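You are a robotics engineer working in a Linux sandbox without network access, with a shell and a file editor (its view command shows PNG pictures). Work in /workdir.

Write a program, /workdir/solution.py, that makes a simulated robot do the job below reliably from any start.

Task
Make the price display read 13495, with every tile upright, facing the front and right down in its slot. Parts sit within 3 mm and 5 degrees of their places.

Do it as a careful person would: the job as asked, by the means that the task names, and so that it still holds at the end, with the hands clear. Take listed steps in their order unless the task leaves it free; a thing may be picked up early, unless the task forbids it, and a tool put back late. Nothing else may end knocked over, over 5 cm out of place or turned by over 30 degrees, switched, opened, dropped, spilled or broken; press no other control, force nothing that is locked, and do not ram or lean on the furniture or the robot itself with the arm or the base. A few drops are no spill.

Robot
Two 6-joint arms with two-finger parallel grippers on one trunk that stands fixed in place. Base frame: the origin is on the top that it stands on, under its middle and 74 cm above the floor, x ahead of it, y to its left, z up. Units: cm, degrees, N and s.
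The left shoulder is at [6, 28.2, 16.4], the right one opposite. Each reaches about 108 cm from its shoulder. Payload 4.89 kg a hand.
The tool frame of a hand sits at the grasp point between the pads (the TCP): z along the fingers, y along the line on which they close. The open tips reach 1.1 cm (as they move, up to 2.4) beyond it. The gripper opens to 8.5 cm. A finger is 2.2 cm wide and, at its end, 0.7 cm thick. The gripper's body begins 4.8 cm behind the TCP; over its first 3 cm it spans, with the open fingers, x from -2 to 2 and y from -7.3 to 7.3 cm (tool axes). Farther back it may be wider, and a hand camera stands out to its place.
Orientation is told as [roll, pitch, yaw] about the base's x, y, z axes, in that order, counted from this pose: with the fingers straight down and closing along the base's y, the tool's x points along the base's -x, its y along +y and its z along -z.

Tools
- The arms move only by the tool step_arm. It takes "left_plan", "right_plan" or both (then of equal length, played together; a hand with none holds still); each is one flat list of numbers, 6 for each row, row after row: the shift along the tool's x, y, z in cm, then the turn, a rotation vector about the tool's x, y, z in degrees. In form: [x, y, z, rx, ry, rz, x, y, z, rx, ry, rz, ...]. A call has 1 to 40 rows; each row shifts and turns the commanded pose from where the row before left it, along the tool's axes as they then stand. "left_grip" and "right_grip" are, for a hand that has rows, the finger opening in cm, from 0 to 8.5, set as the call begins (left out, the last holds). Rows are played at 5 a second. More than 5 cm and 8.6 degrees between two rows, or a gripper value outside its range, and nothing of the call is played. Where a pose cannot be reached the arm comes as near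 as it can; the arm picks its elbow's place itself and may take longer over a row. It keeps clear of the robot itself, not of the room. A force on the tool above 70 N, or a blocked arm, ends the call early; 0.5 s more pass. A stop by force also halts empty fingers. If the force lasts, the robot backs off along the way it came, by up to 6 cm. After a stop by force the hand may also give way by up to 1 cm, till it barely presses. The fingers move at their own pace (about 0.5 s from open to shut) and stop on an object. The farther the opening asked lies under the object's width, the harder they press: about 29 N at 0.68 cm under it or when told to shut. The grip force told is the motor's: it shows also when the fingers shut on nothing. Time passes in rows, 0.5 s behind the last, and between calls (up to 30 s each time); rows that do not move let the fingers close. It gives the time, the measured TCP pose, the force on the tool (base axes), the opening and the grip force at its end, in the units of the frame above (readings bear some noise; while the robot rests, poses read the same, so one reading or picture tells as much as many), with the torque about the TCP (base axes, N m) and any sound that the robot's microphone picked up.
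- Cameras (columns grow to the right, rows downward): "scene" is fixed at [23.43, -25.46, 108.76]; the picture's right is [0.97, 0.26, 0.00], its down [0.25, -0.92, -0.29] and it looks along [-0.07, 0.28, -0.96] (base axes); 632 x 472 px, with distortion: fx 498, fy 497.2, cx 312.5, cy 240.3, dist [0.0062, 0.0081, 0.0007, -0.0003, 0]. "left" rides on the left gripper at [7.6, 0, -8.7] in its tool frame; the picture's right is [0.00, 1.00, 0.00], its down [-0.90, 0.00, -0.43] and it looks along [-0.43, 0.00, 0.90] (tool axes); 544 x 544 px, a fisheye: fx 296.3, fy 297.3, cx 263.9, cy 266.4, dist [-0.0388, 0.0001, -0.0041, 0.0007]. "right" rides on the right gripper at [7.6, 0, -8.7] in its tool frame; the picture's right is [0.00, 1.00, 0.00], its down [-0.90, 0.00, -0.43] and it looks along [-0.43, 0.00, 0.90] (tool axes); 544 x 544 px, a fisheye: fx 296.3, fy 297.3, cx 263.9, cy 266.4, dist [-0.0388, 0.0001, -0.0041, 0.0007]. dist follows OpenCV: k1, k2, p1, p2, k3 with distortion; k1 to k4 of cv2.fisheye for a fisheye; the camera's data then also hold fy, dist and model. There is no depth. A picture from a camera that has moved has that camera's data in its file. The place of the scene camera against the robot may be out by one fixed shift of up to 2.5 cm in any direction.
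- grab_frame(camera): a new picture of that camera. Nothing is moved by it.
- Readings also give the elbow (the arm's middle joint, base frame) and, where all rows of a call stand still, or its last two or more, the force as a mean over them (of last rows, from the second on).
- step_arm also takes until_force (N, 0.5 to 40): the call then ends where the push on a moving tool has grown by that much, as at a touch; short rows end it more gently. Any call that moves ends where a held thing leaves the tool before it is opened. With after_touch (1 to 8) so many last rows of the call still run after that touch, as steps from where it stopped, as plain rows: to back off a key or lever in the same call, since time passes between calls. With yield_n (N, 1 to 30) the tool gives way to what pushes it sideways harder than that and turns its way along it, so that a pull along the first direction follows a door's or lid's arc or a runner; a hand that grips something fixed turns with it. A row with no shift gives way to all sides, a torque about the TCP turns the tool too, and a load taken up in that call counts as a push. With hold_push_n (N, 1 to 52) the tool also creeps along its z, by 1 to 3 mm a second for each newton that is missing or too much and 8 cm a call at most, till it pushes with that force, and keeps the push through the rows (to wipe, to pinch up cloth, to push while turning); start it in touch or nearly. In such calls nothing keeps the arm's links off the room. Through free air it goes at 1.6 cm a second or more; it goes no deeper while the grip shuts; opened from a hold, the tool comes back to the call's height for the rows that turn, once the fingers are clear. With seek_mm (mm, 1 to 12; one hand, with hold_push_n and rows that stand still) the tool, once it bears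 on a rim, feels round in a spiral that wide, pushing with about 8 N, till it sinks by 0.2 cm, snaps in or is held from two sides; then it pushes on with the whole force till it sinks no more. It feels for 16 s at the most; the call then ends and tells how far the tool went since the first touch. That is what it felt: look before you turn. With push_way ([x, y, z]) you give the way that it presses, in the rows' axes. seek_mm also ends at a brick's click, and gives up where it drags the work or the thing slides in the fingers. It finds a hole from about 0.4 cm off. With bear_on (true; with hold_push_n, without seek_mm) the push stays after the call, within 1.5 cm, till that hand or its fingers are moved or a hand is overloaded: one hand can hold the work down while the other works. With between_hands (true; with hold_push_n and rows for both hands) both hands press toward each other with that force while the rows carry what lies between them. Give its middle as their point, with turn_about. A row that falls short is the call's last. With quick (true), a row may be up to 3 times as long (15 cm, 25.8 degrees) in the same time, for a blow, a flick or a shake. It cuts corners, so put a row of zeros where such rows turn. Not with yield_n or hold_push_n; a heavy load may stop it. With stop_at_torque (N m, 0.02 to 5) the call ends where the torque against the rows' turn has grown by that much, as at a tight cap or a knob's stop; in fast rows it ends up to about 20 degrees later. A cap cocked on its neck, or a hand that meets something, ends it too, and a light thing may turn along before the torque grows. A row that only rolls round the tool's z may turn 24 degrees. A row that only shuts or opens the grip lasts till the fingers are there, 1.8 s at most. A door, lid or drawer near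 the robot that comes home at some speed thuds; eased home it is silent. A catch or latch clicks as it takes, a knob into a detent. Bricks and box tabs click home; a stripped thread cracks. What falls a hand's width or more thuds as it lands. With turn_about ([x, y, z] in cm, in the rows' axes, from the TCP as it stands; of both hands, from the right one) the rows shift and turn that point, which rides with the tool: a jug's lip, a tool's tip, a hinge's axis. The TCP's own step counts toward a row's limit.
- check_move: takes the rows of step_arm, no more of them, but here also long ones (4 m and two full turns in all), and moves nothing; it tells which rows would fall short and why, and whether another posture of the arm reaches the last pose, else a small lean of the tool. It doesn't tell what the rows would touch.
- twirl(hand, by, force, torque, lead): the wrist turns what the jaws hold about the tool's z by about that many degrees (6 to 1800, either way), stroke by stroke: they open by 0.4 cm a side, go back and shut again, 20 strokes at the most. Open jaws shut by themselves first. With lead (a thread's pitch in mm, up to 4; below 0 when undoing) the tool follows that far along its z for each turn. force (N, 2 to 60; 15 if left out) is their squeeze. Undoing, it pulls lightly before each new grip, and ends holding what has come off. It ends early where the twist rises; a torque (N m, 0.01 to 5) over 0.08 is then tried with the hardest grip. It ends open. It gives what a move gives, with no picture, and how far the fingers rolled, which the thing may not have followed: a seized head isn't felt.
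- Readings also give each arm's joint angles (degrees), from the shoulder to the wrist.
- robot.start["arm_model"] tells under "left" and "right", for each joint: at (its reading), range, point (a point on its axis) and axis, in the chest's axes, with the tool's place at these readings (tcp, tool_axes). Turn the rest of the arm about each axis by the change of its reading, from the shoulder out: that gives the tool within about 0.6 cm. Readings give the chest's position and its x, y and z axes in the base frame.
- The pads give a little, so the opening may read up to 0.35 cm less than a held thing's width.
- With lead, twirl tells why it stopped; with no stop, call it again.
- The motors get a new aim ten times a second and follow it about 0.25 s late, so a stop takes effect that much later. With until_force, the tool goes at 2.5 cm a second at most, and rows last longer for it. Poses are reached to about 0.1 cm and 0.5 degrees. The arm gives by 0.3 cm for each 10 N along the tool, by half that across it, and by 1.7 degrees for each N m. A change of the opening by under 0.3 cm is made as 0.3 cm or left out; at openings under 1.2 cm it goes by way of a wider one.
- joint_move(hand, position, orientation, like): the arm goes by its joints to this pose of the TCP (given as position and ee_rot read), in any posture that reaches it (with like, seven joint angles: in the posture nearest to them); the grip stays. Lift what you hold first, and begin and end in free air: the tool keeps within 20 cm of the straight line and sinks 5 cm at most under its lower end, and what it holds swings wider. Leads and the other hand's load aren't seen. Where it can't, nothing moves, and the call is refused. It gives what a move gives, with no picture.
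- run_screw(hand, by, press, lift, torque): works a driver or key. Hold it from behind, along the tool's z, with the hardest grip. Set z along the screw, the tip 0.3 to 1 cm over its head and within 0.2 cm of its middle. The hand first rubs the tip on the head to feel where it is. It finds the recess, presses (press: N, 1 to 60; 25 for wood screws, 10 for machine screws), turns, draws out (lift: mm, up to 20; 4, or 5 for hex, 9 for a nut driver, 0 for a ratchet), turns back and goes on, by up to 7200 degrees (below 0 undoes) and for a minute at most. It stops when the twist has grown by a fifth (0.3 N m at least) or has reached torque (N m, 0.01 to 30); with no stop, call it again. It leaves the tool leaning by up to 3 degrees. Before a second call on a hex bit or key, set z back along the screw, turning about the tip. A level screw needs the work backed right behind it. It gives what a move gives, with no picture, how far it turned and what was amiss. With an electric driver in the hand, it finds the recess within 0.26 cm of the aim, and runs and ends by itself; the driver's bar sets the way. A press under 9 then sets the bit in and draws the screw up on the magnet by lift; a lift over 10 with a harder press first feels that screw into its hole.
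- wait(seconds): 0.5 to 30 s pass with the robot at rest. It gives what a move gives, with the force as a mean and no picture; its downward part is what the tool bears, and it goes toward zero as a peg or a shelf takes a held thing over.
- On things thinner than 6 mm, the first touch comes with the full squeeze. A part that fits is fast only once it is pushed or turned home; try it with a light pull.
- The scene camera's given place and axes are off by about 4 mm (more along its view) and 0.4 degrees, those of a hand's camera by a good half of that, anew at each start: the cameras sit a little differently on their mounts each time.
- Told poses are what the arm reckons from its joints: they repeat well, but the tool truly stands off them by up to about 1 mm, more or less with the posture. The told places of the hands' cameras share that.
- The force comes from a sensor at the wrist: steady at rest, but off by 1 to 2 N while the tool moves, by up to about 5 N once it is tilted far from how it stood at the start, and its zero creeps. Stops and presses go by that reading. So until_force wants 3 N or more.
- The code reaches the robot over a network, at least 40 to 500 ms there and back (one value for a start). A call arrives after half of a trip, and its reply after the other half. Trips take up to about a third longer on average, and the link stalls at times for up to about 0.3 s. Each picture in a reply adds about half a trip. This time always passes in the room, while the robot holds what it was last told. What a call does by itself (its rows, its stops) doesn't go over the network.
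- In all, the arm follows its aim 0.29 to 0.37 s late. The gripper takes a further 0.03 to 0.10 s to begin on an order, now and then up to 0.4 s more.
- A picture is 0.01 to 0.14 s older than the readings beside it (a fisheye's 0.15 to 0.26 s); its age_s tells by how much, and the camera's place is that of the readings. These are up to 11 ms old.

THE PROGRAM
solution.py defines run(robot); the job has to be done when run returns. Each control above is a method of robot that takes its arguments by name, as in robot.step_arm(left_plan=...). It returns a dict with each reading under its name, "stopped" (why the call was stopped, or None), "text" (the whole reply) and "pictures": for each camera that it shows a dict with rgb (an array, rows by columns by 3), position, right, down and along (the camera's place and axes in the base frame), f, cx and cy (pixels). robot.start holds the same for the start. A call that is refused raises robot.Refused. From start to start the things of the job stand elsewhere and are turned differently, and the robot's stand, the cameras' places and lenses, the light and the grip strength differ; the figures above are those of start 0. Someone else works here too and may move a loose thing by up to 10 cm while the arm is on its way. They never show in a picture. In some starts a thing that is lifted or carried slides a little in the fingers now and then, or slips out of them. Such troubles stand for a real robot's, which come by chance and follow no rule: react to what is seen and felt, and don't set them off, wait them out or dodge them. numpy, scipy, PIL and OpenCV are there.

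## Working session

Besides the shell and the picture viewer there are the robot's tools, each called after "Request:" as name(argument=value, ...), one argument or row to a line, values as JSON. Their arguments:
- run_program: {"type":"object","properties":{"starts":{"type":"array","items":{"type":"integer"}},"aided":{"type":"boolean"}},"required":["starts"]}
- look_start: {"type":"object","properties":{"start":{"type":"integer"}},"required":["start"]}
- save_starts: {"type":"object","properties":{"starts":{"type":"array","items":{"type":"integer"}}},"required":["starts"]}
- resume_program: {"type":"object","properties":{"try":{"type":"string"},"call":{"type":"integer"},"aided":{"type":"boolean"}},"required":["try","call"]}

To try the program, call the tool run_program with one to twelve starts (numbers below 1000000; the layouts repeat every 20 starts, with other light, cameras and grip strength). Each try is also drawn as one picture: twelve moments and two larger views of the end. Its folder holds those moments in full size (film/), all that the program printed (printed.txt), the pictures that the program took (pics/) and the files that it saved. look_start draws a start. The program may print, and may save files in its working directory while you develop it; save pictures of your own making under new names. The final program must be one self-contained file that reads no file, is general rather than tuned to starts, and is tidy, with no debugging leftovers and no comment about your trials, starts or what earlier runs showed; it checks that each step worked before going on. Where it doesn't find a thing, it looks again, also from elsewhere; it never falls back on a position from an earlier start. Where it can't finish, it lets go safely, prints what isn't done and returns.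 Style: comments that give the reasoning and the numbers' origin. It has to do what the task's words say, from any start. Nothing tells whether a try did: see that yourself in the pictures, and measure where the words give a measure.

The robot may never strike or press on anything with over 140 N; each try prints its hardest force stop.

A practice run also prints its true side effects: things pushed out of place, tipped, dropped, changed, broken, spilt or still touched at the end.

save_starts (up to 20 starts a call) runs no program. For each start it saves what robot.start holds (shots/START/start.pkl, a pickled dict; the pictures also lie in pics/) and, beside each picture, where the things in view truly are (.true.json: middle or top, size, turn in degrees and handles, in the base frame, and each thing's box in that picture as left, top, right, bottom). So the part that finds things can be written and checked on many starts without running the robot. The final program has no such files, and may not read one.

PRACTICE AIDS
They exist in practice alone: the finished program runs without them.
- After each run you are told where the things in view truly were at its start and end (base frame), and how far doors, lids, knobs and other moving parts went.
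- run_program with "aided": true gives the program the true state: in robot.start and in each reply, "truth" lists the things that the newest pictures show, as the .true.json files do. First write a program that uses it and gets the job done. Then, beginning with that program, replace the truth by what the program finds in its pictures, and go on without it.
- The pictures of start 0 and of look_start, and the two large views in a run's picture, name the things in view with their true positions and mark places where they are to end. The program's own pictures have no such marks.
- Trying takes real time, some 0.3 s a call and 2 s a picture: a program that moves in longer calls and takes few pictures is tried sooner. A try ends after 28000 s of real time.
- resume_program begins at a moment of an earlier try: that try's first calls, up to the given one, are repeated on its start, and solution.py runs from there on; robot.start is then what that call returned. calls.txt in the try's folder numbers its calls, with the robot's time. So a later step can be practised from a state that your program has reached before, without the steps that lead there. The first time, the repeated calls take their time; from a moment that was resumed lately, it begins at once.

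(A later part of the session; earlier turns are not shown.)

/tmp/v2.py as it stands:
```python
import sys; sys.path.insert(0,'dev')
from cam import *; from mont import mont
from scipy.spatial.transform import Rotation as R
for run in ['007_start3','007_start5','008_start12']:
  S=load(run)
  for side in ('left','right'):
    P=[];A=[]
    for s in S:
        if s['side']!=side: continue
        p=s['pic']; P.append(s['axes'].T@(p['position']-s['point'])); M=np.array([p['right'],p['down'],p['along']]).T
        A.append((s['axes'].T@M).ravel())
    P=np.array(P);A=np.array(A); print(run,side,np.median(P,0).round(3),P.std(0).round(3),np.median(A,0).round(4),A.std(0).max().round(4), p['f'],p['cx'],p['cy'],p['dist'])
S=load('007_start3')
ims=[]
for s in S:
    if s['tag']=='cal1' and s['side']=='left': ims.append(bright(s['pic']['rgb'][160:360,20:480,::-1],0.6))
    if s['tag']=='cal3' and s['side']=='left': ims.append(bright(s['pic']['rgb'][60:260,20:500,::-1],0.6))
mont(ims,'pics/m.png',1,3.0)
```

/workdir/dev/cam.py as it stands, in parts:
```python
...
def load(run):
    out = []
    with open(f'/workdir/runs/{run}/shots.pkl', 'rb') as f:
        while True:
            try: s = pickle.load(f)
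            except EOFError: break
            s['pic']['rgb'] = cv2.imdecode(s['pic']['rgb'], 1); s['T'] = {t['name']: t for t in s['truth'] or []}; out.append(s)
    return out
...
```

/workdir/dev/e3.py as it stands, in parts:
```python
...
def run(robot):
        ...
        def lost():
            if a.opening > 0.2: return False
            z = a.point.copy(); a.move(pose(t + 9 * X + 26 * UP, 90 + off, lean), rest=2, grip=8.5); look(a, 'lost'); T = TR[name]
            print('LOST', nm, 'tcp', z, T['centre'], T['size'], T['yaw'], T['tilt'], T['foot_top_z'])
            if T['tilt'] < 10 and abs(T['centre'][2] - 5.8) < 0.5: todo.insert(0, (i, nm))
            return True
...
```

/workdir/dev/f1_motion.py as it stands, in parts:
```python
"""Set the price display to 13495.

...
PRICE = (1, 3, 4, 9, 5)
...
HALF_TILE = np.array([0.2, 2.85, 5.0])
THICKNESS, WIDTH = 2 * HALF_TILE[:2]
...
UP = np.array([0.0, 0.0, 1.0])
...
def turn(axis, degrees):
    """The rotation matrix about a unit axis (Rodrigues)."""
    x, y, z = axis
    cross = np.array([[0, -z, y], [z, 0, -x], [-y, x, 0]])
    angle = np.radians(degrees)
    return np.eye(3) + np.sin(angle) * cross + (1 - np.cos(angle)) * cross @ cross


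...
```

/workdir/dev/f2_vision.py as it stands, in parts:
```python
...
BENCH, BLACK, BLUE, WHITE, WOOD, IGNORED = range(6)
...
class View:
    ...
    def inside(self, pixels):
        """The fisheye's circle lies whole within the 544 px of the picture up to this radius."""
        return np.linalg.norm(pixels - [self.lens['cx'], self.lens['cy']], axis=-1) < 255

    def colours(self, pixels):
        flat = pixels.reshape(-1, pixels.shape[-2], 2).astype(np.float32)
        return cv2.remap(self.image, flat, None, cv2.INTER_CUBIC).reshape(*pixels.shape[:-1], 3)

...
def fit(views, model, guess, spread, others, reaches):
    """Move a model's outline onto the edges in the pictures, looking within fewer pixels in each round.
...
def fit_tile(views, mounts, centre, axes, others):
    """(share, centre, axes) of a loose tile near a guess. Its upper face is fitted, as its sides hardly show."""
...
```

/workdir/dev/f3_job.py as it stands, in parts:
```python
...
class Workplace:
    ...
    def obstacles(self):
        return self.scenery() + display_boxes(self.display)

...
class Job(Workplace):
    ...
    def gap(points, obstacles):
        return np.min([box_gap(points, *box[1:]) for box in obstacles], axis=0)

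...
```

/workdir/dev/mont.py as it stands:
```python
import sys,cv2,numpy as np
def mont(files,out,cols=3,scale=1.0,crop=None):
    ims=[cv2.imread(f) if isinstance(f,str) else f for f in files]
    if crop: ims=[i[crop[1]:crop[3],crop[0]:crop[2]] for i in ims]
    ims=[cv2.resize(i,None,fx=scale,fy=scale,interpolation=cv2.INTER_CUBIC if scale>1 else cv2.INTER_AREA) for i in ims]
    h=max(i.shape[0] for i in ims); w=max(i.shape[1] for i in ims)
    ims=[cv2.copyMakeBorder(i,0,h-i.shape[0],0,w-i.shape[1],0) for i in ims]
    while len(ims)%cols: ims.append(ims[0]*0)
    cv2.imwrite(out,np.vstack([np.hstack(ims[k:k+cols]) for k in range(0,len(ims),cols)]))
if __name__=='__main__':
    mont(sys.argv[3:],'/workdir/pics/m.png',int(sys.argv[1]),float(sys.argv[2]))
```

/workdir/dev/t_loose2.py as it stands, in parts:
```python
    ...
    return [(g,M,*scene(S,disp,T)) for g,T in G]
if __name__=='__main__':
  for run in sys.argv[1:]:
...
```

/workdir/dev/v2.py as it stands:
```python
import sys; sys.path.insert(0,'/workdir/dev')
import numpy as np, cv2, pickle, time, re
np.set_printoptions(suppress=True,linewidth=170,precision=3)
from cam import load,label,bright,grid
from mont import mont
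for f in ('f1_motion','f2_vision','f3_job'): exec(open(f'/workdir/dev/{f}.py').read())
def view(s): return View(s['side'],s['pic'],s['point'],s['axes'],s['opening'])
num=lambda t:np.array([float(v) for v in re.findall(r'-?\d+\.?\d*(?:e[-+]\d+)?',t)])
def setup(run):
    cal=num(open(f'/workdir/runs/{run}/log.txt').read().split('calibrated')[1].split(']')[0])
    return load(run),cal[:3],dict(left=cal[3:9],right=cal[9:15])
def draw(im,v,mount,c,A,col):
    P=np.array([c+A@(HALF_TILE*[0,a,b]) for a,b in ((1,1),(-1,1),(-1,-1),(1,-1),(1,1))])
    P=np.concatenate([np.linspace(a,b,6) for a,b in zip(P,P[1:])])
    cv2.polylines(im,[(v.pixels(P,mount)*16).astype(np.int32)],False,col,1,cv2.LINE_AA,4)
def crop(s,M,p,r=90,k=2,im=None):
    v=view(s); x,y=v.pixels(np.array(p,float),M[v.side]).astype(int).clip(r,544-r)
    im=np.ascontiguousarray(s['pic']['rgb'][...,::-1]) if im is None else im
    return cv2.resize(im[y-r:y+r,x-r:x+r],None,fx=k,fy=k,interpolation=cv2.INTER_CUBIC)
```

```bash
cd /workdir && cat > dev/episodes.py <<'E'
from v2 import *
import glob
names={1:'one',3:'three',4:'four',9:'nine',5:'five',2:'two',7:'seven',8:'eight'}
def episodes(run):
    S,disp,M=setup(run); T={}; homes={}; out=[]; cur=[]
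    for s in S+[dict(tag='end',T={})]:
        if s['tag']=='lost': cur.append(s); T.update(s['T']); continue
        if cur:
            j=Job.__new__(Job); j.mounts=M; j.display=np.array([*T['price display']['centre'][:2],disp[2]]); j.display=disp if np.linalg.norm(j.display-disp)<.3 else j.display
            j.homes=dict(homes); j.racked=set(); j.heights={}; loose={}
            for d,n in names.items():
                t=T.get(f'digit {n} tile')
                if t is None or d not in homes: continue
                c=np.array(t['centre'])
                if np.linalg.norm(c-homes[d])<.3: j.racked.add(d)
                elif abs(c[2]-10)<.3: j.heights[PRICE.index(d)]=0
                else: loose[d]=t
            out.append((j,cur,loose)); cur=[]
        T.update(s['T'])
        for d,n in names.items():
            if d not in homes and f'digit {n} tile' in T: homes[d]=np.array(T[f'digit {n} tile']['centre'])
    return out
if __name__=='__main__':
    E=[]
    for d in sorted(glob.glob('/workdir/runs/01[346]_start*')):
        run=d.split('/')[-1]; last=None
        for j,shots,loose in episodes(run):
            key=str({k:np.round(t['centre']).tolist() for k,t in loose.items()})
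            if key!=last and loose:
                for s in shots: s.pop('truth',None)
                E.append((run,dict(j.__dict__),shots[:8],loose)); print(len(E)-1,run,len(shots),[(k,t['centre'],t.get('tilt'),t.get('foot_top_z')) for k,t in loose.items()])
            last=key
    pickle.dump(E,open('/workdir/dev/episodes.pkl','wb'))
E
cd dev && python episodes.py
```

```text
0 013_start1 4 [(4, [28.0, -3.1, 3.7], 43, [-0.1, 7.5])]
1 013_start1 4 [(9, [33.0, 8.3, 1.0], 99, [0.0, 1.9])]
2 013_start10 4 [(9, [27.1, 8.7, 0.9], 98, [0.0, 1.8])]
3 013_start10 4 [(5, [23.8, 43.5, 0.2], 90, [0.0, 0.4])]
4 013_start2 8 [(1, [29.5, 18.8, 2.9], 90, [0.0, 5.7])]
5 013_start2 4 [(5, [29.6, 22.1, 2.1], 68, [0.0, 4.3]), (8, [34.3, 27.3, 5.8], 4, [0.8, 10.8])]
6 013_start3 4 [(1, [25.0, 3.8, 1.3], 77, [0.0, 2.6])]
7 013_start3 4 [(4, [34.4, -3.3, 5.7], 90, [2.8, 8.5])]
8 013_start5 4 [(1, [33.5, -6.6, 1.9], 72, [0.0, 3.9]), (7, [39.3, -9.8, 5.8], 4, [0.8, 10.8])]
9 013_start6 4 [(1, [41.1, 13.9, 2.8], 103, [1.4, 4.3])]
10 013_start6 8 [(9, [36.9, -15.0, 2.9], 90, [0.0, 5.7])]
11 013_start7 4 [(3, [31.3, 30.1, 0.2], 90, [0.0, 0.4])]
12 013_start7 4 [(4, [31.1, -15.2, 0.2], 90, [0.0, 0.4]), (7, [39.3, -9.7, 5.8], 4, [0.8, 10.8])]
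13 013_start9 4 [(3, [21.2, -5.7, 1.6], 90, [1.4, 1.8])]
14 013_start9 4 [(3, [21.2, -5.7, 1.6], 90, [1.4, 1.8]), (9, [21.0, -16.3, 0.2], 90, [0.0, 0.4])]
15 013_start9 4 [(3, [21.2, -5.7, 1.6], 90, [1.4, 1.8])]
16 014_start10 12 [(1, [29.0, 20.4, 6.5], 10, [1.1, 11.9])]
17 014_start11 4 [(1, [31.6, 13.7, 1.0], 83, [0.0, 2.0])]
18 014_start11 5 [(5, [38.9, 39.0, 6.6], 11, [1.1, 12.0])]
19 014_start11 2 [(5, [32.0, 40.4, 1.6], 106, [0.0, 3.3])]
20 014_start11 4 [(5, [32.2, -5.5, 0.2], 90, [0.0, 0.4])]
21 014_start11 4 [(5, [29.5, -10.8, 0.2], 90, [0.0, 0.4])]
22 014_start12 4 [(1, [35.1, 10.6, 1.2], 80, [0.0, 2.3])]
23 014_start12 4 [(5, [26.8, 43.1, 0.2], 90, [0.0, 0.4])]
24 014_start16 4 [(5, [37.3, 25.4, 1.2], 80, [0.0, 2.4]), (8, [44.3, 22.2, 5.8], 4, [0.8, 10.8])]
25 014_start3 28 [(3, [28.9, -15.7, 2.9], 90, [0.0, 5.7])]
26 014_start3 8 [(3, [28.9, -15.7, 2.9], 90, [0.0, 5.7]), (4, [30.1, 0.1, 2.9], 90, [0.0, 5.7])]
27 014_start3 28 [(3, [28.9, -15.7, 2.9], 90, [0.0, 5.7])]
28 014_start4 3 [(5, [28.0, 32.4, 1.8], 72, [0.0, 3.5]), (8, [34.3, 32.3, 5.8], 4, [0.8, 10.8])]
29 014_start8 4 [(1, [28.5, 5.4, 1.3], 81, [0.0, 2.6])]
30 014_start8 4 [(3, [30.5, 23.0, 3.6], 45, [-0.1, 7.3]), (8, [34.3, 22.2, 5.8], 4, [0.8, 10.8])]
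31 014_start9 8 [(1, [22.6, 14.2, 2.9], 90, [0.0, 5.7])]
32 014_start9 4 [(1, [18.9, -11.0, 4.3], 90, [1.4, 7.1])]
33 014_start9 4 [(1, [18.9, -11.0, 4.3], 90, [1.4, 7.1]), (3, [21.2, 17.4, 1.3], 78, [0.0, 2.6])]
34 014_start9 4 [(1, [18.9, -11.0, 4.3], 90, [1.4, 7.1]), (9, [25.7, -11.4, 3.8], 42, [-0.1, 7.6])]
35 014_start9 4 [(1, [20.4, -11.7, 2.3], 91, [1.5, 3.1]), (9, [23.9, -10.6, 2.5], 80, [1.4, 3.6])]
36 016_start40 4 [(5, [24.6, 18.3, 0.2], 90, [0.0, 0.4])]
37 016_start40 4 [(5, [25.4, 11.0, 0.2], 90, [0.0, 0.4])]
38 016_start41 4 [(3, [30.7, 20.4, 2.1], 90, [0.0, 4.2])]
39 016_start42 4 [(3, [31.7, 9.8, 0.2], 90, [0.0, 0.4])]
40 016_start43 27 [(9, [28.6, -7.1, 2.9], 90, [0.0, 5.7])]
41 016_start44 7 [(1, [33.9, 25.5, 6.5], 10, [1.1, 11.9])]
42 016_start44 4 [(3, [27.5, 29.3, 1.8], 74, [0.0, 3.5]), (8, [34.3, 32.2, 5.8], 4, [0.8, 10.8])]
43 016_start45 8 [(3, [35.9, 15.6, 2.2], 90, [0.0, 4.4])]
44 016_start46 4 [(1, [49.8, 6.0, 0.2], 90, [0.0, 0.4])]
45 016_start46 4 [(1, [29.7, -25.8, 0.2], 90, [0.0, 0.4])]
46 016_start46 4 [(1, [35.8, -9.3, 1.1], 80, [0.0, 2.1])]
47 016_start47 4 [(9, [34.1, -17.8, 2.0], 69, [0.0, 4.0])]
```

```bash
cd /workdir/dev && cat > t_edge.py <<'E'
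from v2 import *
E=pickle.load(open('/workdir/dev/episodes.pkl','rb'))
def seek_line(grid, weights, half, yaws):
    cell = grid[1, 0, 0] - grid[0, 0, 0]
    along, size, lines = np.arange(-1.2 * half, 1.2 * half, cell / 2), int(1.2 * half / cell) + 2, []
    on_line = np.abs(along) < half
    for yaw in yaws:
        kernel = np.zeros((2 * size + 1, 2 * size + 1))
        cells = np.round(size + along[:, None] * turn(UP, yaw)[:2, 0] / cell).astype(int)
        np.add.at(kernel, tuple(cells.T), np.where(on_line, 1, -1) / on_line.sum())
        score = cv2.filter2D(weights, -1, kernel, borderType=cv2.BORDER_CONSTANT)
        lines.append((score.max(), *grid[np.unravel_index(score.argmax(), score.shape)][:2], yaw))
    return max(lines)
def on_edge(views, mounts, centre):
    grid = np.stack(np.meshgrid(*(np.arange(c - 20, c + 20, 0.25) for c in centre), 0, indexing='ij'), -1)[:, :, 0]
    thin = [cv2.morphologyEx(view.image.min(2), cv2.MORPH_TOPHAT, np.ones((11, 11))) for view in views]
    out=[]
    for top in (WIDTH, WIDTH + 1.4):
        white = 0
        for view, image in zip(views, thin):
            pixels = view.pixels(grid + top * UP, mounts[view.side])
            white += np.clip(cv2.remap(image, pixels.astype(np.float32), None, cv2.INTER_LINEAR) / 50, 0, 1) * view.inside(pixels) / len(views)
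        score, x, y, yaw = seek_line(grid, white, HALF_TILE[2], range(0, 180, 3))
        out.append((score, np.array([x, y, top - HALF_TILE[1]]), turn(UP, yaw)[:, [1, 2, 0]]))
    return out
if __name__=='__main__':
  for i,(run,st,shots,loose) in enumerate(E):
    j=Job.__new__(Job); j.__dict__.update(st)
    V=[view(s) for s in shots]; centre=np.mean([v.point[:2] for v in V[:4]],0)
    up=[t for t in loose.values() if abs(t['foot_top_z'][1]-t['foot_top_z'][0]-5.7)<.2]
    if not up and i%4: continue
    for n in {min(4,len(V)),len(V)}:
        t0=time.time(); G=on_edge(V[:n],j.mounts,centre); t1=time.time()-t0
        print(i,run,n,'UP' if up else '',[t['centre'] for t in up],round(t1,1),end=' | ')
        for sc,c,A in G:
            r=fit_tile(V[:n],j.mounts,c,A,j.obstacles())
            print(round(sc,2),c.round(1),'fit',round(r[0],2),r[1].round(1),'nz',r[2][2,0].round(2),end=' | ')
        print()
E
python t_edge.py
```

```text
0 013_start1 4  [] 0.3 | 0.52 [25.8 -0.6  2.8] fit 0 [25.5 -0.3  2.7] nz -0.06 | 0.63 [25.3  3.9  4.2] fit 0.44 [24.7  4.3  2.9] nz 0.03 | 
4 013_start2 8 UP [[29.5, 18.8, 2.9]] 0.4 | 0.85 [29.6 17.8  2.8] fit 0.37 [29.2 18.7  3.3] nz 0.13 | 0.42 [ 34.8 -12.5   4.2] fit 0.11 [ 34.4 -12.5   3.8] nz -0.02 | 
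4 013_start2 4 UP [[29.5, 18.8, 2.9]] 0.3 | 0.88 [29.6 17.8  2.8] fit 0.58 [29.4 18.7  3.4] nz 0.08 | 0.6 [ 34.8 -12.5   4.2] fit 0.07 [ 34.4 -12.5   4. ] nz -0.02 | 
7 013_start3 4 UP [[34.4, -3.3, 5.7]] 0.3 | 0.73 [20.4 -4.   2.8] fit 0.0 [20.3 -4.   2.8] nz 0.0 | 0.76 [20.2 -2.7  4.2] fit 0.41 [20.3 -2.6  4.3] nz 0.02 | 
8 013_start5 4  [] 0.3 | 0.62 [ 39.9 -27.5   2.8] fit 0.46 [ 38.9 -26.9   4.6] nz -0.02 | 0.62 [ 39.9 -27.5   4.2] fit 0.42 [ 39.5 -26.8   5.6] nz 0.13 | 
10 013_start6 8 UP [[36.9, -15.0, 2.9]] 0.4 | 0.68 [ 37.2 -11.8   2.8] fit 0.29 [ 36.9 -11.9   3.1] nz 0.06 | 0.57 [28.5 -6.1  4.2] fit 0.39 [28.4 -6.1  4.3] nz -0.01 | 
10 013_start6 4 UP [[36.9, -15.0, 2.9]] 0.3 | 0.78 [ 37.2 -11.8   2.8] fit 0.34 [ 37.  -11.6   2.9] nz -0.06 | 0.69 [29.2 -0.1  4.2] fit 0.0 [29.1 -0.1  4.2] nz 0.0 | 
12 013_start7 4  [] 0.3 | 0.61 [20.8 -5.2  2.8] fit 0.0 [20.6 -5.2  2.8] nz 0.0 | 0.63 [22.3 -5.7  4.2] fit 0.0 [22.1 -5.7  4.2] nz 0.0 | 
16 014_start10 8  [] 0.4 | 0.44 [29.2 25.9  2.8] fit 0 [27.8 25.8  2.3] nz 0.25 | 0.47 [29.2 26.1  4.2] fit 0 [28.4 25.7  2.9] nz 0.19 | 
16 014_start10 4  [] 0.3 | 0.58 [29.2 25.9  2.8] fit 0 [28.8 26.2  1.8] nz 0.04 | 0.64 [29.2 26.1  4.2] fit 0.36 [28.9 25.7  3.2] nz 0.06 | 
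20 014_start11 4  [] 0.3 | 0.74 [22.4  4.4  2.8] fit 0.0 [22.3  4.4  2.8] nz 0.0 | 0.69 [22.9  4.4  4.2] fit 0.23 [22.6  3.8  4. ] nz -0.05 | 
24 014_start16 4  [] 0.3 | 0.61 [31.2  4.6  2.8] fit 0.0 [31.1  4.7  2.8] nz 0.0 | 0.65 [32.7  4.9  4.2] fit 0.57 [32.1  4.6  5.7] nz 0.11 | 
25 014_start3 8 UP [[28.9, -15.7, 2.9]] 0.4 | 0.8 [ 28.6 -14.3   2.8] fit 0.78 [ 28.7 -15.8   3.1] nz 0.06 | 0.5 [21.6 -9.8  4.2] fit 0.0 [21.5 -9.8  4.2] nz 0.0 | 
25 014_start3 4 UP [[28.9, -15.7, 2.9]] 0.3 | 0.86 [ 28.6 -13.8   2.8] fit 0 [ 28.5 -13.7   2.9] nz -0.05 | 0.62 [21.9 -9.8  4.2] fit 0.25 [ 21.9 -10.    4.1] nz 0.05 | 
26 014_start3 8 UP [[28.9, -15.7, 2.9], [30.1, 0.1, 2.9]] 0.4 | 0.89 [ 28.9 -15.7   2.8] fit 0.69 [ 28.7 -15.7   3.1] nz 0.07 | 0.51 [21.6 -9.2  4.2] fit 0.0 [21.6 -9.2  4.2] nz 0.0 | 
26 014_start3 4 UP [[28.9, -15.7, 2.9], [30.1, 0.1, 2.9]] 0.3 | 0.94 [ 28.9 -15.7   2.8] fit 0.73 [ 28.6 -15.7   2.6] nz -0.02 | 0.65 [21.4 -8.2  4.2] fit 0.0 [21.3 -8.2  4.2] nz 0.0 | 
27 014_start3 8 UP [[28.9, -15.7, 2.9]] 0.4 | 0.76 [ 28.6 -13.7   2.8] fit 0.4 [ 28.3 -14.2   3.1] nz 0.1 | 0.56 [15.6 16.5  4.2] fit 0.0 [15.5 16.5  4.2] nz 0.0 | 
27 014_start3 4 UP [[28.9, -15.7, 2.9]] 0.3 | 0.85 [ 28.6 -13.7   2.8] fit 0.43 [ 28.6 -14.    3. ] nz -0.06 | 0.62 [21.1 -8.7  4.2] fit 0.0 [21.  -8.8  4.2] nz 0.0 | 
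28 014_start4 3  [] 0.3 | 0.82 [17.6  5.4  2.8] fit 0.0 [17.4  5.4  2.8] nz 0.0 | 0.75 [18.1  5.4  4.2] fit 0.0 [17.9  5.4  4.2] nz 0.0 | 
31 014_start9 8 UP [[22.6, 14.2, 2.9]] 0.4 | 0.82 [22.8 14.2  2.8] fit 0.69 [22.5 14.2  2.8] nz -0.05 | 0.42 [ 29.8 -13.6   4.2] fit 0.28 [ 28.9 -14.3   3.6] nz 0.09 | 
31 014_start9 4 UP [[22.6, 14.2, 2.9]] 0.3 | 0.85 [22.6 14.4  2.8] fit 0.48 [22.1 14.5  2.8] nz 0.14 | 0.61 [ 29.6 -13.8   4.2] fit 0.21 [ 28.4 -13.8   4. ] nz 0.09 | 
32 014_start9 4 UP [[18.9, -11.0, 4.3]] 0.3 | 0.73 [ 19.1 -11.1   2.8] fit 0.84 [ 18.8 -11.1   4.3] nz -0.05 | 0.88 [ 18.9 -10.8   4.2] fit 0.83 [ 18.8 -11.1   4.3] nz -0.05 | 
33 014_start9 4 UP [[18.9, -11.0, 4.3]] 0.3 | 0.7 [18.3 -8.   2.8] fit 0 [18.1 -8.1  2.1] nz 0.1 | 0.7 [18.3 -8.2  4.2] fit 0.41 [17.9 -8.5  4.1] nz 0.08 | 
34 014_start9 4 UP [[18.9, -11.0, 4.3]] 0.3 | 0.76 [ 19.  -11.    2.8] fit 0.77 [ 18.8 -11.1   4.4] nz -0.05 | 0.9 [ 19.  -11.    4.2] fit 0.83 [ 18.8 -11.1   4.3] nz -0.05 | 
36 016_start40 4  [] 0.3 | 0.75 [17.  -3.7  2.8] fit 0.0 [16.8 -3.8  2.8] nz 0.0 | 0.78 [15.3 10.5  4.2] fit 0.13 [14.8 10.6  4.3] nz 0.04 | 
40 016_start43 8 UP [[28.6, -7.1, 2.9]] 0.4 | 0.87 [28.5 -6.9  2.8] fit 0.65 [28.5 -7.1  3.2] nz 0.06 | 0.64 [20.7 -4.2  4.2] fit 0.61 [20.8 -4.   5.5] nz 0.01 | 
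40 016_start43 4 UP [[28.6, -7.1, 2.9]] 0.3 | 0.92 [28.7 -7.4  2.8] fit 0.63 [28.3 -7.2  2.9] nz -0.0 | 0.78 [20.7 -4.2  4.2] fit 0.56 [20.8 -4.   5.6] nz -0.0 | 
44 016_start46 4  [] 0.3 | 0.56 [44.1 28.3  2.8] fit 0.31 [44.3 28.3  4.1] nz -0.06 | 0.52 [43.9 29.   4.2] fit 0.43 [43.6 27.8  4.7] nz -0.05 | 
```

```bash
cd /workdir/dev && cat > t_edge2.py <<'E'
from t_edge import *
ims=[]
for i in (4,10,25,27,33):
    run,st,shots,loose=E[i]; j=Job.__new__(Job); j.__dict__.update(st)
    V=[view(s) for s in shots]; t=[t for t in loose.values() if abs(t['foot_top_z'][1]-t['foot_top_z'][0]-5.7)<.2][0]; c=t['centre']
    grid = np.stack(np.meshgrid(np.arange(c[0]-4,c[0]+4,.06),np.arange(c[1]-10,c[1]+10,.06), 0, indexing='ij'), -1)[:, :, 0]
    for v in (V+V)[:8]:
        px=v.pixels(grid+t['foot_top_z'][1]*UP,j.mounts[v.side]); im=(v.colours(px)*v.inside(px)[...,None]).clip(0,255).astype(np.uint8)[...,::-1]
        ims.append(np.ascontiguousarray(im.transpose(1,0,2)))
mont(ims,'/workdir/pics/m.png',16,0.7)
E
python t_edge2.py
```

```text
(no output)
```

View /workdir/pics/m.png

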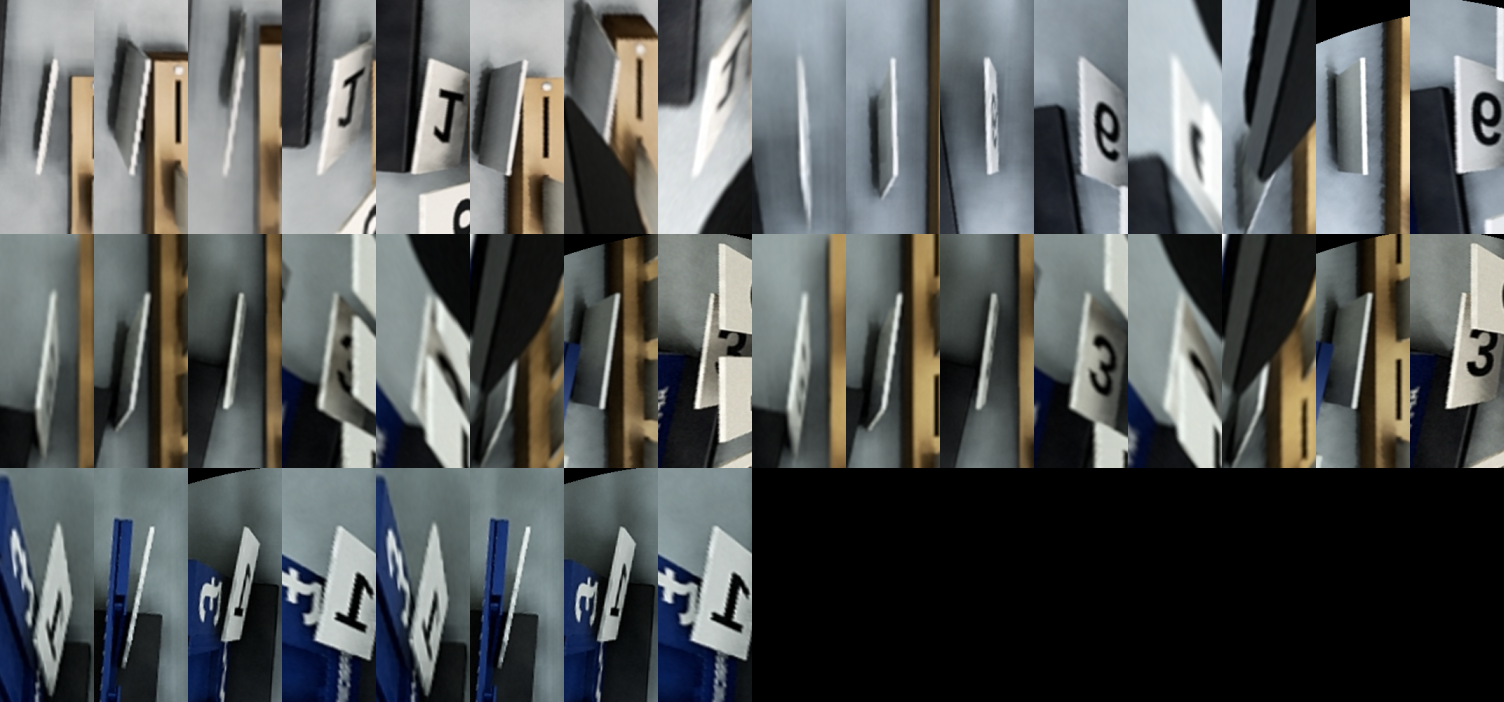

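```bash
cd /workdir/dev && cat > t_edge3.py <<'E'
from t_edge import *
def on_edge(views, mounts, centre, dbg=None):
    grid = np.stack(np.meshgrid(*(np.arange(c - 20, c + 20, 0.2) for c in centre), 0, indexing='ij'), -1)[:, :, 0]
    out=[]
    for top in (WIDTH, WIDTH + 1.4):
        maps=[]
        for view in views:
            pixels = view.pixels(grid + top * UP, mounts[view.side])
            grey = view.colours(pixels).min(-1)
            maps.append(np.where(view.inside(pixels), grey / np.percentile(grey, 99.5), 1))
        white = np.sort(maps,0)[K(len(views))].astype(np.float32)
        thin = cv2.morphologyEx(white, cv2.MORPH_TOPHAT, np.ones((7, 7)))
        thin = np.clip(thin/0.15,0,1)*(white>0.7)
        if dbg is not None: dbg+= [white,thin]
        score, x, y, yaw = seek_line(grid, thin, HALF_TILE[2], range(0, 180, 2))
        out.append((score, np.array([x, y, top - HALF_TILE[1]]), turn(UP, yaw)[:, [1, 2, 0]]))
    return out
K=lambda n:n//5
if __name__=='__main__':
  D=[]
  for i,(run,st,shots,loose) in enumerate(E):
    j=Job.__new__(Job); j.__dict__.update(st)
    V=[view(s) for s in shots]; centre=np.mean([v.point[:2] for v in V[:4]],0)
    up=[t for t in loose.values() if abs(t['foot_top_z'][1]-t['foot_top_z'][0]-5.7)<.2]
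    for n in sorted({min(4,len(V)),len(V)}):
        t0=time.time(); G=on_edge(V[:n],j.mounts,centre,D if i in (4,10,25,33,36) else None); t1=time.time()-t0
        sc,c,A=max(G,key=lambda g:g[0])
        print(i,run,n,'UP' if up else '',[t['centre'] for t in up],round(t1,1),round(sc,2),c.round(1))
  mont([cv2.cvtColor((d.clip(0,1)*255).astype(np.uint8),8) for d in D],'/workdir/pics/m.png',8,0.9)
E
python t_edge3.py
```

```text
0 013_start1 4  [] 0.6 0.48 [26.  -2.8  4.2]
1 013_start1 4  [] 0.6 0.6 [35.3  9.5  2.8]
2 013_start10 4  [] 0.6 0.69 [29.   9.9  2.8]
3 013_start10 4  [] 0.6 0.64 [18.   6.6  4.2]
4 013_start2 4 UP [[29.5, 18.8, 2.9]] 0.6 0.89 [29.4 18.8  2.8]
4 013_start2 8 UP [[29.5, 18.8, 2.9]] 0.7 0.89 [29.4 18.8  2.8]
5 013_start2 4  [] 0.6 0.69 [20.9  3.8  2.8]
6 013_start3 4  [] 0.6 0.47 [26.8  3.3  2.8]
7 013_start3 4 UP [[34.4, -3.3, 5.7]] 0.6 0.71 [20.4 -3.6  4.2]
8 013_start5 4  [] 0.6 0.4 [36.1 -7.2  4.2]
9 013_start6 4  [] 0.6 0.41 [43.6 10.3  4.2]
10 013_start6 4 UP [[36.9, -15.0, 2.9]] 0.6 0.67 [ 37.1 -14.4   2.8]
10 013_start6 8 UP [[36.9, -15.0, 2.9]] 0.7 0.65 [ 37.1 -15.2   2.8]
11 013_start7 4  [] 0.6 0.29 [32.  29.   2.8]
12 013_start7 4  [] 0.6 0.53 [ 31.1 -16.3   2.8]
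13 013_start9 4  [] 0.6 0.51 [16.9 -4.7  4.2]
14 013_start9 4  [] 0.6 0.38 [22.3 -6.1  2.8]
15 013_start9 4  [] 0.6 0.62 [15.5 13.1  4.2]
16 014_start10 4  [] 0.6 0.51 [31.1  0.9  4.2]
16 014_start10 8  [] 0.7 0.33 [31.1  5.3  4.2]
17 014_start11 4  [] 0.6 0.59 [31.8 12.2  2.8]
18 014_start11 4  [] 0.6 0.85 [39.7 50.   4.2]
18 014_start11 5  [] 0.6 0.66 [23.1 16.   4.2]
19 014_start11 2  [] 0.6 0.77 [22.7 15.9  4.2]
20 014_start11 4  [] 0.6 0.56 [22.4  8.8  2.8]
21 014_start11 4  [] 0.6 0.5 [31.1 -9.6  2.8]
22 014_start12 4  [] 0.6 0.32 [38.5  8.4  4.2]
23 014_start12 4  [] 0.6 0.63 [29.  37.6  2.8]
24 014_start16 4  [] 0.6 0.5 [38.  26.5  2.8]
25 014_start3 4 UP [[28.9, -15.7, 2.9]] 0.6 0.79 [ 28.6 -14.3   2.8]
25 014_start3 8 UP [[28.9, -15.7, 2.9]] 0.7 0.79 [ 28.6 -14.1   2.8]
26 014_start3 4 UP [[28.9, -15.7, 2.9], [30.1, 0.1, 2.9]] 0.4 0.99 [30.2  0.2  2.8]
26 014_start3 8 UP [[28.9, -15.7, 2.9], [30.1, 0.1, 2.9]] 0.5 0.99 [30.2  0.2  2.8]
27 014_start3 4 UP [[28.9, -15.7, 2.9]] 0.4 0.79 [ 28.6 -14.1   2.8]
27 014_start3 8 UP [[28.9, -15.7, 2.9]] 0.5 0.79 [ 28.6 -14.1   2.8]
28 014_start4 3  [] 0.4 0.56 [16.8 18.5  2.8]
29 014_start8 4  [] 0.4 0.61 [30.   3.6  2.8]
30 014_start8 4  [] 0.4 0.37 [34.2 30.4  4.2]
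31 014_start9 4 UP [[22.6, 14.2, 2.9]] 0.4 0.99 [22.8 14.3  2.8]
31 014_start9 8 UP [[22.6, 14.2, 2.9]] 0.5 0.99 [22.8 14.1  2.8]
32 014_start9 4 UP [[18.9, -11.0, 4.3]] 0.4 0.89 [ 19.  -11.2   4.2]
33 014_start9 4 UP [[18.9, -11.0, 4.3]] 0.5 0.48 [18.3 -8.1  2.8]
34 014_start9 4 UP [[18.9, -11.0, 4.3]] 0.6 0.86 [ 19.1 -11.5   4.2]
35 014_start9 4  [] 0.6 0.51 [16.2  5.6  4.2]
36 016_start40 4  [] 0.6 0.57 [14.7 11.5  2.8]
37 016_start40 4  [] 0.6 0.45 [16.7  0.2  4.2]
38 016_start41 4  [] 0.6 0.34 [40.2 32.3  4.2]
39 016_start42 4  [] 0.6 0.61 [34.1  8.5  2.8]
40 016_start43 4 UP [[28.6, -7.1, 2.9]] 0.6 0.97 [28.7 -7.3  2.8]
40 016_start43 8 UP [[28.6, -7.1, 2.9]] 0.7 0.89 [28.7 -7.3  2.8]
41 016_start44 4  [] 0.6 0.3 [41.  29.2  2.8]
41 016_start44 7  [] 0.7 0.25 [40.8 30.8  4.2]
42 016_start44 4  [] 0.6 0.35 [30.8 28.5  4.2]
43 016_start45 4  [] 0.6 0.57 [40.2 35.3  2.8]
43 016_start45 8  [] 0.7 0.63 [45.4 26.5  4.2]
44 016_start46 4  [] 0.6 0.64 [49.2  8.   2.8]
45 016_start46 4  [] 0.6 0.49 [ 53.2 -14.5   4.2]
46 016_start46 4  [] 0.6 0.44 [28.9  1.1  2.8]
47 016_start47 4  [] 0.6 0.5 [ 47.9 -16.    4.2]
```

```bash
cd /workdir/dev && cat > t_edge4.py <<'E'
from t_edge import *
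def on_edge(j, views, centre):
    grid = np.stack(np.meshgrid(*(np.arange(c - 20, c + 20, 0.2) for c in centre), 0, indexing='ij'), -1)[:, :, 0]
    out=[]
    for top in (WIDTH, WIDTH + 1.4):
        maps=[]
        for view in views:
            pixels = view.pixels(grid + top * UP, j.mounts[view.side])
            grey = view.colours(pixels).min(-1)
            maps.append(view.inside(pixels) * grey / np.percentile(grey, 99.5))
        white = np.sort(maps,0)[K(len(views))].astype(np.float32)
        thin = cv2.morphologyEx(white, cv2.MORPH_TOPHAT, np.ones((7, 7)))
        thin = np.clip(thin/0.15,0,1)*(white>0.7)*(j.gap(grid+top*UP,j.obstacles())>0.3)
        score, x, y, yaw = seek_line(grid, thin, HALF_TILE[2], range(0, 180, 2))
        out.append((score, np.array([x, y, top - HALF_TILE[1]]), turn(UP, yaw)[:, [1, 2, 0]]))
    return out
K=lambda n:n//4
def fit_up(views,mounts,centre,axes,others):
    def model(x):
        return [(WHITE, centre + axes@[x[0],0,x[1]], turn(UP,x[2]) @ axes, -HALF_TILE, HALF_TILE)], mounts
    x,share=fit(views,model,np.zeros(3),[.3,2,3],others,(10,4,2))
    return share,centre + axes@[x[0],0,x[1]]
if __name__=='__main__':
  for i,(run,st,shots,loose) in enumerate(E):
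    j=Job.__new__(Job); j.__dict__.update(st)
    V=[view(s) for s in shots]; centre=np.mean([v.point[:2] for v in V[:4]],0)
    up=[t for t in loose.values() if abs(t['foot_top_z'][1]-t['foot_top_z'][0]-5.7)<.2]
    for n in sorted({min(4,len(V)),len(V)}):
        G=on_edge(j,V[:n],centre)
        sc,c,A=max(G,key=lambda g:g[0]); r=fit_up(V[:n],j.mounts,c,A,j.obstacles())
        if up or sc>.55 or r[0]>.45: print(i,run,n,'UP' if up else '',[t['centre'] for t in up],round(sc,2),c.round(1),'fit',round(r[0],2),r[1].round(1))
E
python t_edge4.py
```

```text
2 013_start10 4  [] 0.69 [18.   8.1  4.2] fit 0.37 [17.7  8.2  4.2]
3 013_start10 4  [] 0.72 [18.   8.4  4.2] fit 0.31 [17.7  8.4  4.2]
4 013_start2 4 UP [[29.5, 18.8, 2.9]] 0.89 [29.6 18.   2.8] fit 0.71 [29.4 18.8  2.8]
4 013_start2 8 UP [[29.5, 18.8, 2.9]] 0.89 [29.6 18.   2.8] fit 0.73 [29.4 18.8  2.8]
5 013_start2 4  [] 0.67 [21.3  4.2  4.2] fit 0.28 [21.   4.2  4.2]
6 013_start3 4  [] 0.67 [26.6  2.9  2.8] fit 0.14 [25.6  2.2  2.8]
7 013_start3 4 UP [[34.4, -3.3, 5.7]] 0.8 [34.6 -2.8  4.2] fit 0.45 [34.3 -3.2  4.2]
9 013_start6 4  [] 0.55 [ 44.8 -17.1   4.2] fit 0.16 [ 44.6 -17.2   4.2]
10 013_start6 4 UP [[36.9, -15.0, 2.9]] 0.67 [ 37.1 -12.8   2.8] fit 0.43 [ 37.1 -12.5   2.8]
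10 013_start6 8 UP [[36.9, -15.0, 2.9]] 0.67 [ 37.1 -14.4   2.8] fit 0.78 [ 37.  -15.1   2.8]
11 013_start7 4  [] 0.72 [31.2 29.   2.8] fit 0.26 [31.3 28.9  2.8]
13 013_start9 4  [] 0.67 [22.1 -4.3  2.8] fit 0.16 [22.1 -4.9  2.8]
14 013_start9 4  [] 0.71 [22.1 -6.5  2.8] fit 0.16 [22.4 -5.7  2.8]
15 013_start9 4  [] 0.71 [22.1 -4.3  2.8] fit 0.16 [22.1 -5.6  2.8]
16 014_start10 8  [] 0.6 [31.1 19.7  4.2] fit 0.24 [31.3 20.1  4.2]
18 014_start11 4  [] 0.62 [22.7 22.   4.2] fit 0.16 [22.6 22.   4.2]
18 014_start11 5  [] 0.62 [22.7 22.   4.2] fit 0.13 [22.6 22.   4.2]
19 014_start11 2  [] 0.71 [23.1 16.1  4.2] fit 0.19 [22.7 15.8  4.2]
20 014_start11 4  [] 0.68 [23.4  9.8  4.2] fit 0.22 [23.2  9.7  4.2]
21 014_start11 4  [] 0.61 [ 31.1 -10.2   2.8] fit 0.11 [ 31.7 -10.9   2.8]
22 014_start12 4  [] 0.59 [35.3 11.2  2.8] fit 0.27 [35.2 11.4  2.8]
23 014_start12 4  [] 0.78 [29.  37.6  2.8] fit 0.08 [28.8 38.4  2.8]
25 014_start3 4 UP [[28.9, -15.7, 2.9]] 0.79 [ 28.8 -15.3   2.8] fit 0.67 [ 28.8 -15.7   2.8]
25 014_start3 8 UP [[28.9, -15.7, 2.9]] 0.79 [ 28.6 -14.7   2.8] fit 0.71 [ 28.8 -15.7   2.8]
26 014_start3 4 UP [[28.9, -15.7, 2.9], [30.1, 0.1, 2.9]] 0.99 [30.2  0.2  2.8] fit 0.76 [30.1  0.2  2.8]
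26 014_start3 8 UP [[28.9, -15.7, 2.9], [30.1, 0.1, 2.9]] 0.99 [30.2  0.2  2.8] fit 0.78 [30.1  0.1  2.8]
27 014_start3 4 UP [[28.9, -15.7, 2.9]] 0.81 [ 28.6 -14.1   2.8] fit 0.38 [ 28.4 -14.2   2.8]
27 014_start3 8 UP [[28.9, -15.7, 2.9]] 0.79 [ 28.6 -14.3   2.8] fit 0.48 [ 28.7 -14.6   2.8]
29 014_start8 4  [] 0.91 [30.6  2.8  4.2] fit 0.21 [30.3  3.1  4.2]
31 014_start9 4 UP [[22.6, 14.2, 2.9]] 0.97 [22.6 14.3  2.8] fit 0.75 [22.6 14.3  2.8]
31 014_start9 8 UP [[22.6, 14.2, 2.9]] 0.99 [22.8 14.3  2.8] fit 0.84 [22.7 14.3  2.8]
32 014_start9 4 UP [[18.9, -11.0, 4.3]] 0.99 [ 19.  -11.    4.2] fit 0.78 [ 18.9 -11.1   4.2]
33 014_start9 4 UP [[18.9, -11.0, 4.3]] 0.71 [21.5 16.3  2.8] fit 0.23 [21.2 16.1  2.8]
34 014_start9 4 UP [[18.9, -11.0, 4.3]] 0.99 [ 19.1 -11.1   4.2] fit 0.75 [ 18.9 -11.    4.2]
35 014_start9 4  [] 0.68 [16.2  6.2  4.2] fit 0.3 [15.9  6.8  4.2]
36 016_start40 4  [] 0.73 [13.1 10.3  2.8] fit 0.0 [13.1 10.3  2.8]
37 016_start40 4  [] 0.68 [12.9  9.8  2.8] fit 0.05 [13.   9.8  2.8]
40 016_start43 4 UP [[28.6, -7.1, 2.9]] 0.97 [28.7 -7.3  2.8] fit 0.74 [28.6 -7.1  2.8]
40 016_start43 8 UP [[28.6, -7.1, 2.9]] 0.97 [28.7 -7.3  2.8] fit 0.76 [28.6 -7.1  2.8]
45 016_start46 4  [] 0.6 [ 45.  -20.7   2.8] fit 0.31 [ 44.9 -19.8   2.8]
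46 016_start46 4  [] 0.71 [36.1 -8.7  2.8] fit 0.2 [36.  -8.6  2.8]
47 016_start47 4  [] 0.67 [24.3  0.6  4.2] fit 0.17 [24.   0.6  4.2]
```

```bash
cd /workdir/dev && cat > t_edge5.py <<'E'
from t_edge4 import *
def variants(j,views,grid,top):
    maps=[]
    for view in views:
        pixels = view.pixels(grid + top * UP, j.mounts[view.side])
        grey = view.colours(pixels).min(-1)
        maps.append(view.inside(pixels) * grey / np.percentile(grey, 99.5))
    maps=np.array(maps,np.float32); th=lambda m,k=7:cv2.morphologyEx(m, cv2.MORPH_TOPHAT, np.ones((k, k)))
    n=len(views); s=np.sort(maps,0)
    return dict(mean=th(maps.mean(0)),k1=th(s[n//4]),k0=th(s[0]),med=th(np.median(maps,0)),sq=th((maps**3).mean(0)),
       k1c=th(np.maximum(s[n//4],.6)),raw=s[n//4], meanc=th(np.clip(maps,.6,1).mean(0)),lowc=th(np.clip(s[:n//2],.6,1).mean(0)))
for i,(run,st,shots,loose) in enumerate(E):
    j=Job.__new__(Job); j.__dict__.update(st)
    V=[view(s) for s in shots]; centre=np.mean([v.point[:2] for v in V[:4]],0)
    up=[t for t in loose.values() if abs(t['foot_top_z'][1]-t['foot_top_z'][0]-5.7)<.2]
    if not up or i in(7,33): continue
    grid = np.stack(np.meshgrid(*(np.arange(c - 20, c + 20, 0.2) for c in centre), 0, indexing='ij'), -1)[:, :, 0]
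    for n in sorted({min(4,len(V)),len(V)}):
        top=up[0]['foot_top_z'][1]; out=''
        near=np.any([(np.abs(grid[...,0]-t['centre'][0])<1.6)&(np.abs(grid[...,1]-t['centre'][1])<7) for t in up],0)
        for k,m in variants(j,V[:n],grid,top).items():
            a=seek_line(grid,m*near,5,range(0,180,2)); b=seek_line(grid,m*~near,5,range(0,180,2))
            out+=f'{k} {a[0]/b[0]:.1f} ({min(np.hypot(a[1]-t["centre"][0],a[2]-t["centre"][1]) for t in up):.1f})  '
        print(i,n,out)
E
python t_edge5.py
```

```text
4 4 mean 2.1 (0.8)  k1 2.1 (0.8)  k0 2.0 (0.8)  med 2.0 (0.8)  sq 2.1 (0.8)  k1c 2.9 (0.8)  raw 1.0 (1.0)  meanc 1.8 (0.8)  lowc 5.1 (0.8)  
4 8 mean 2.8 (0.8)  k1 2.9 (0.8)  k0 2.4 (2.3)  med 1.9 (0.8)  sq 3.1 (0.8)  k1c 7.7 (0.8)  raw 1.1 (1.0)  meanc 2.5 (0.8)  lowc 9.7 (0.8)  
10 4 mean 0.7 (1.2)  k1 0.6 (1.6)  k0 0.7 (0.8)  med 0.6 (1.4)  sq 1.3 (1.0)  k1c 1.3 (0.8)  raw 0.9 (2.0)  meanc 1.4 (1.2)  lowc 1.4 (0.8)  
10 8 mean 1.0 (1.0)  k1 0.7 (1.2)  k0 0.5 (2.7)  med 0.8 (1.4)  sq 2.0 (1.0)  k1c 1.8 (1.0)  raw 0.9 (2.0)  meanc 2.1 (1.0)  lowc 2.3 (1.0)  
25 4 mean 1.4 (1.6)  k1 1.0 (1.6)  k0 1.4 (1.8)  med 1.1 (1.8)  sq 2.2 (1.6)  k1c 1.6 (0.2)  raw 1.1 (1.8)  meanc 1.9 (1.6)  lowc 1.8 (0.4)  
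25 8 mean 2.5 (1.8)  k1 1.4 (1.8)  k0 1.4 (1.8)  med 1.3 (1.8)  sq 3.6 (1.6)  k1c 2.4 (1.8)  raw 1.1 (1.8)  meanc 3.2 (1.8)  lowc 3.4 (1.8)  
26 4 mean 1.5 (0.3)  k1 1.2 (0.3)  k0 1.9 (0.1)  med 1.3 (0.3)  sq 2.6 (0.1)  k1c 2.8 (0.1)  raw 1.3 (0.1)  meanc 2.3 (0.3)  lowc 3.2 (0.1)  
26 8 mean 2.5 (0.3)  k1 1.5 (0.5)  k0 2.2 (0.1)  med 1.4 (0.3)  sq 3.8 (0.1)  k1c 4.2 (0.1)  raw 1.3 (0.1)  meanc 3.7 (0.3)  lowc 6.4 (0.1)  
27 4 mean 1.4 (2.0)  k1 0.9 (2.0)  k0 1.5 (2.0)  med 1.0 (2.0)  sq 2.0 (2.0)  k1c 1.7 (2.0)  raw 1.1 (2.0)  meanc 1.9 (2.0)  lowc 2.1 (2.0)  
27 8 mean 1.5 (2.0)  k1 1.2 (1.8)  k0 1.2 (2.0)  med 1.0 (2.0)  sq 2.2 (2.0)  k1c 2.1 (1.8)  raw 1.2 (1.8)  meanc 2.1 (2.0)  lowc 2.6 (2.0)  
31 4 mean 1.1 (0.2)  k1 1.1 (0.2)  k0 1.1 (0.2)  med 1.0 (0.2)  sq 1.6 (0.2)  k1c 2.4 (0.2)  raw 1.0 (2.2)  meanc 1.4 (0.2)  lowc 4.0 (0.2)  
31 8 mean 2.1 (0.2)  k1 1.8 (0.2)  k0 2.1 (1.0)  med 1.5 (0.2)  sq 2.9 (0.2)  k1c 4.3 (0.2)  raw 1.1 (0.2)  meanc 2.5 (0.2)  lowc 7.5 (0.2)  
32 4 mean 1.6 (0.2)  k1 2.2 (0.1)  k0 2.1 (0.2)  med 1.9 (0.1)  sq 1.3 (0.2)  k1c 1.7 (0.2)  raw 1.1 (0.2)  meanc 1.3 (0.2)  lowc 2.4 (0.2)  
34 4 mean 1.0 (0.2)  k1 1.0 (0.2)  k0 1.3 (0.1)  med 0.9 (0.2)  sq 1.3 (0.3)  k1c 1.5 (0.2)  raw 1.1 (0.2)  meanc 1.3 (0.3)  lowc 1.8 (0.3)  
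40 4 mean 1.8 (0.2)  k1 1.1 (0.2)  k0 1.5 (0.2)  med 1.5 (0.4)  sq 2.7 (0.2)  k1c 1.9 (0.2)  raw 1.1 (0.2)  meanc 2.5 (0.2)  lowc 2.7 (0.2)  
40 8 mean 3.0 (0.2)  k1 1.6 (0.2)  k0 3.1 (0.2)  med 1.6 (0.2)  sq 3.8 (0.2)  k1c 5.8 (0.2)  raw 1.2 (0.2)  meanc 3.9 (0.2)  lowc 5.0 (0.4)  
```

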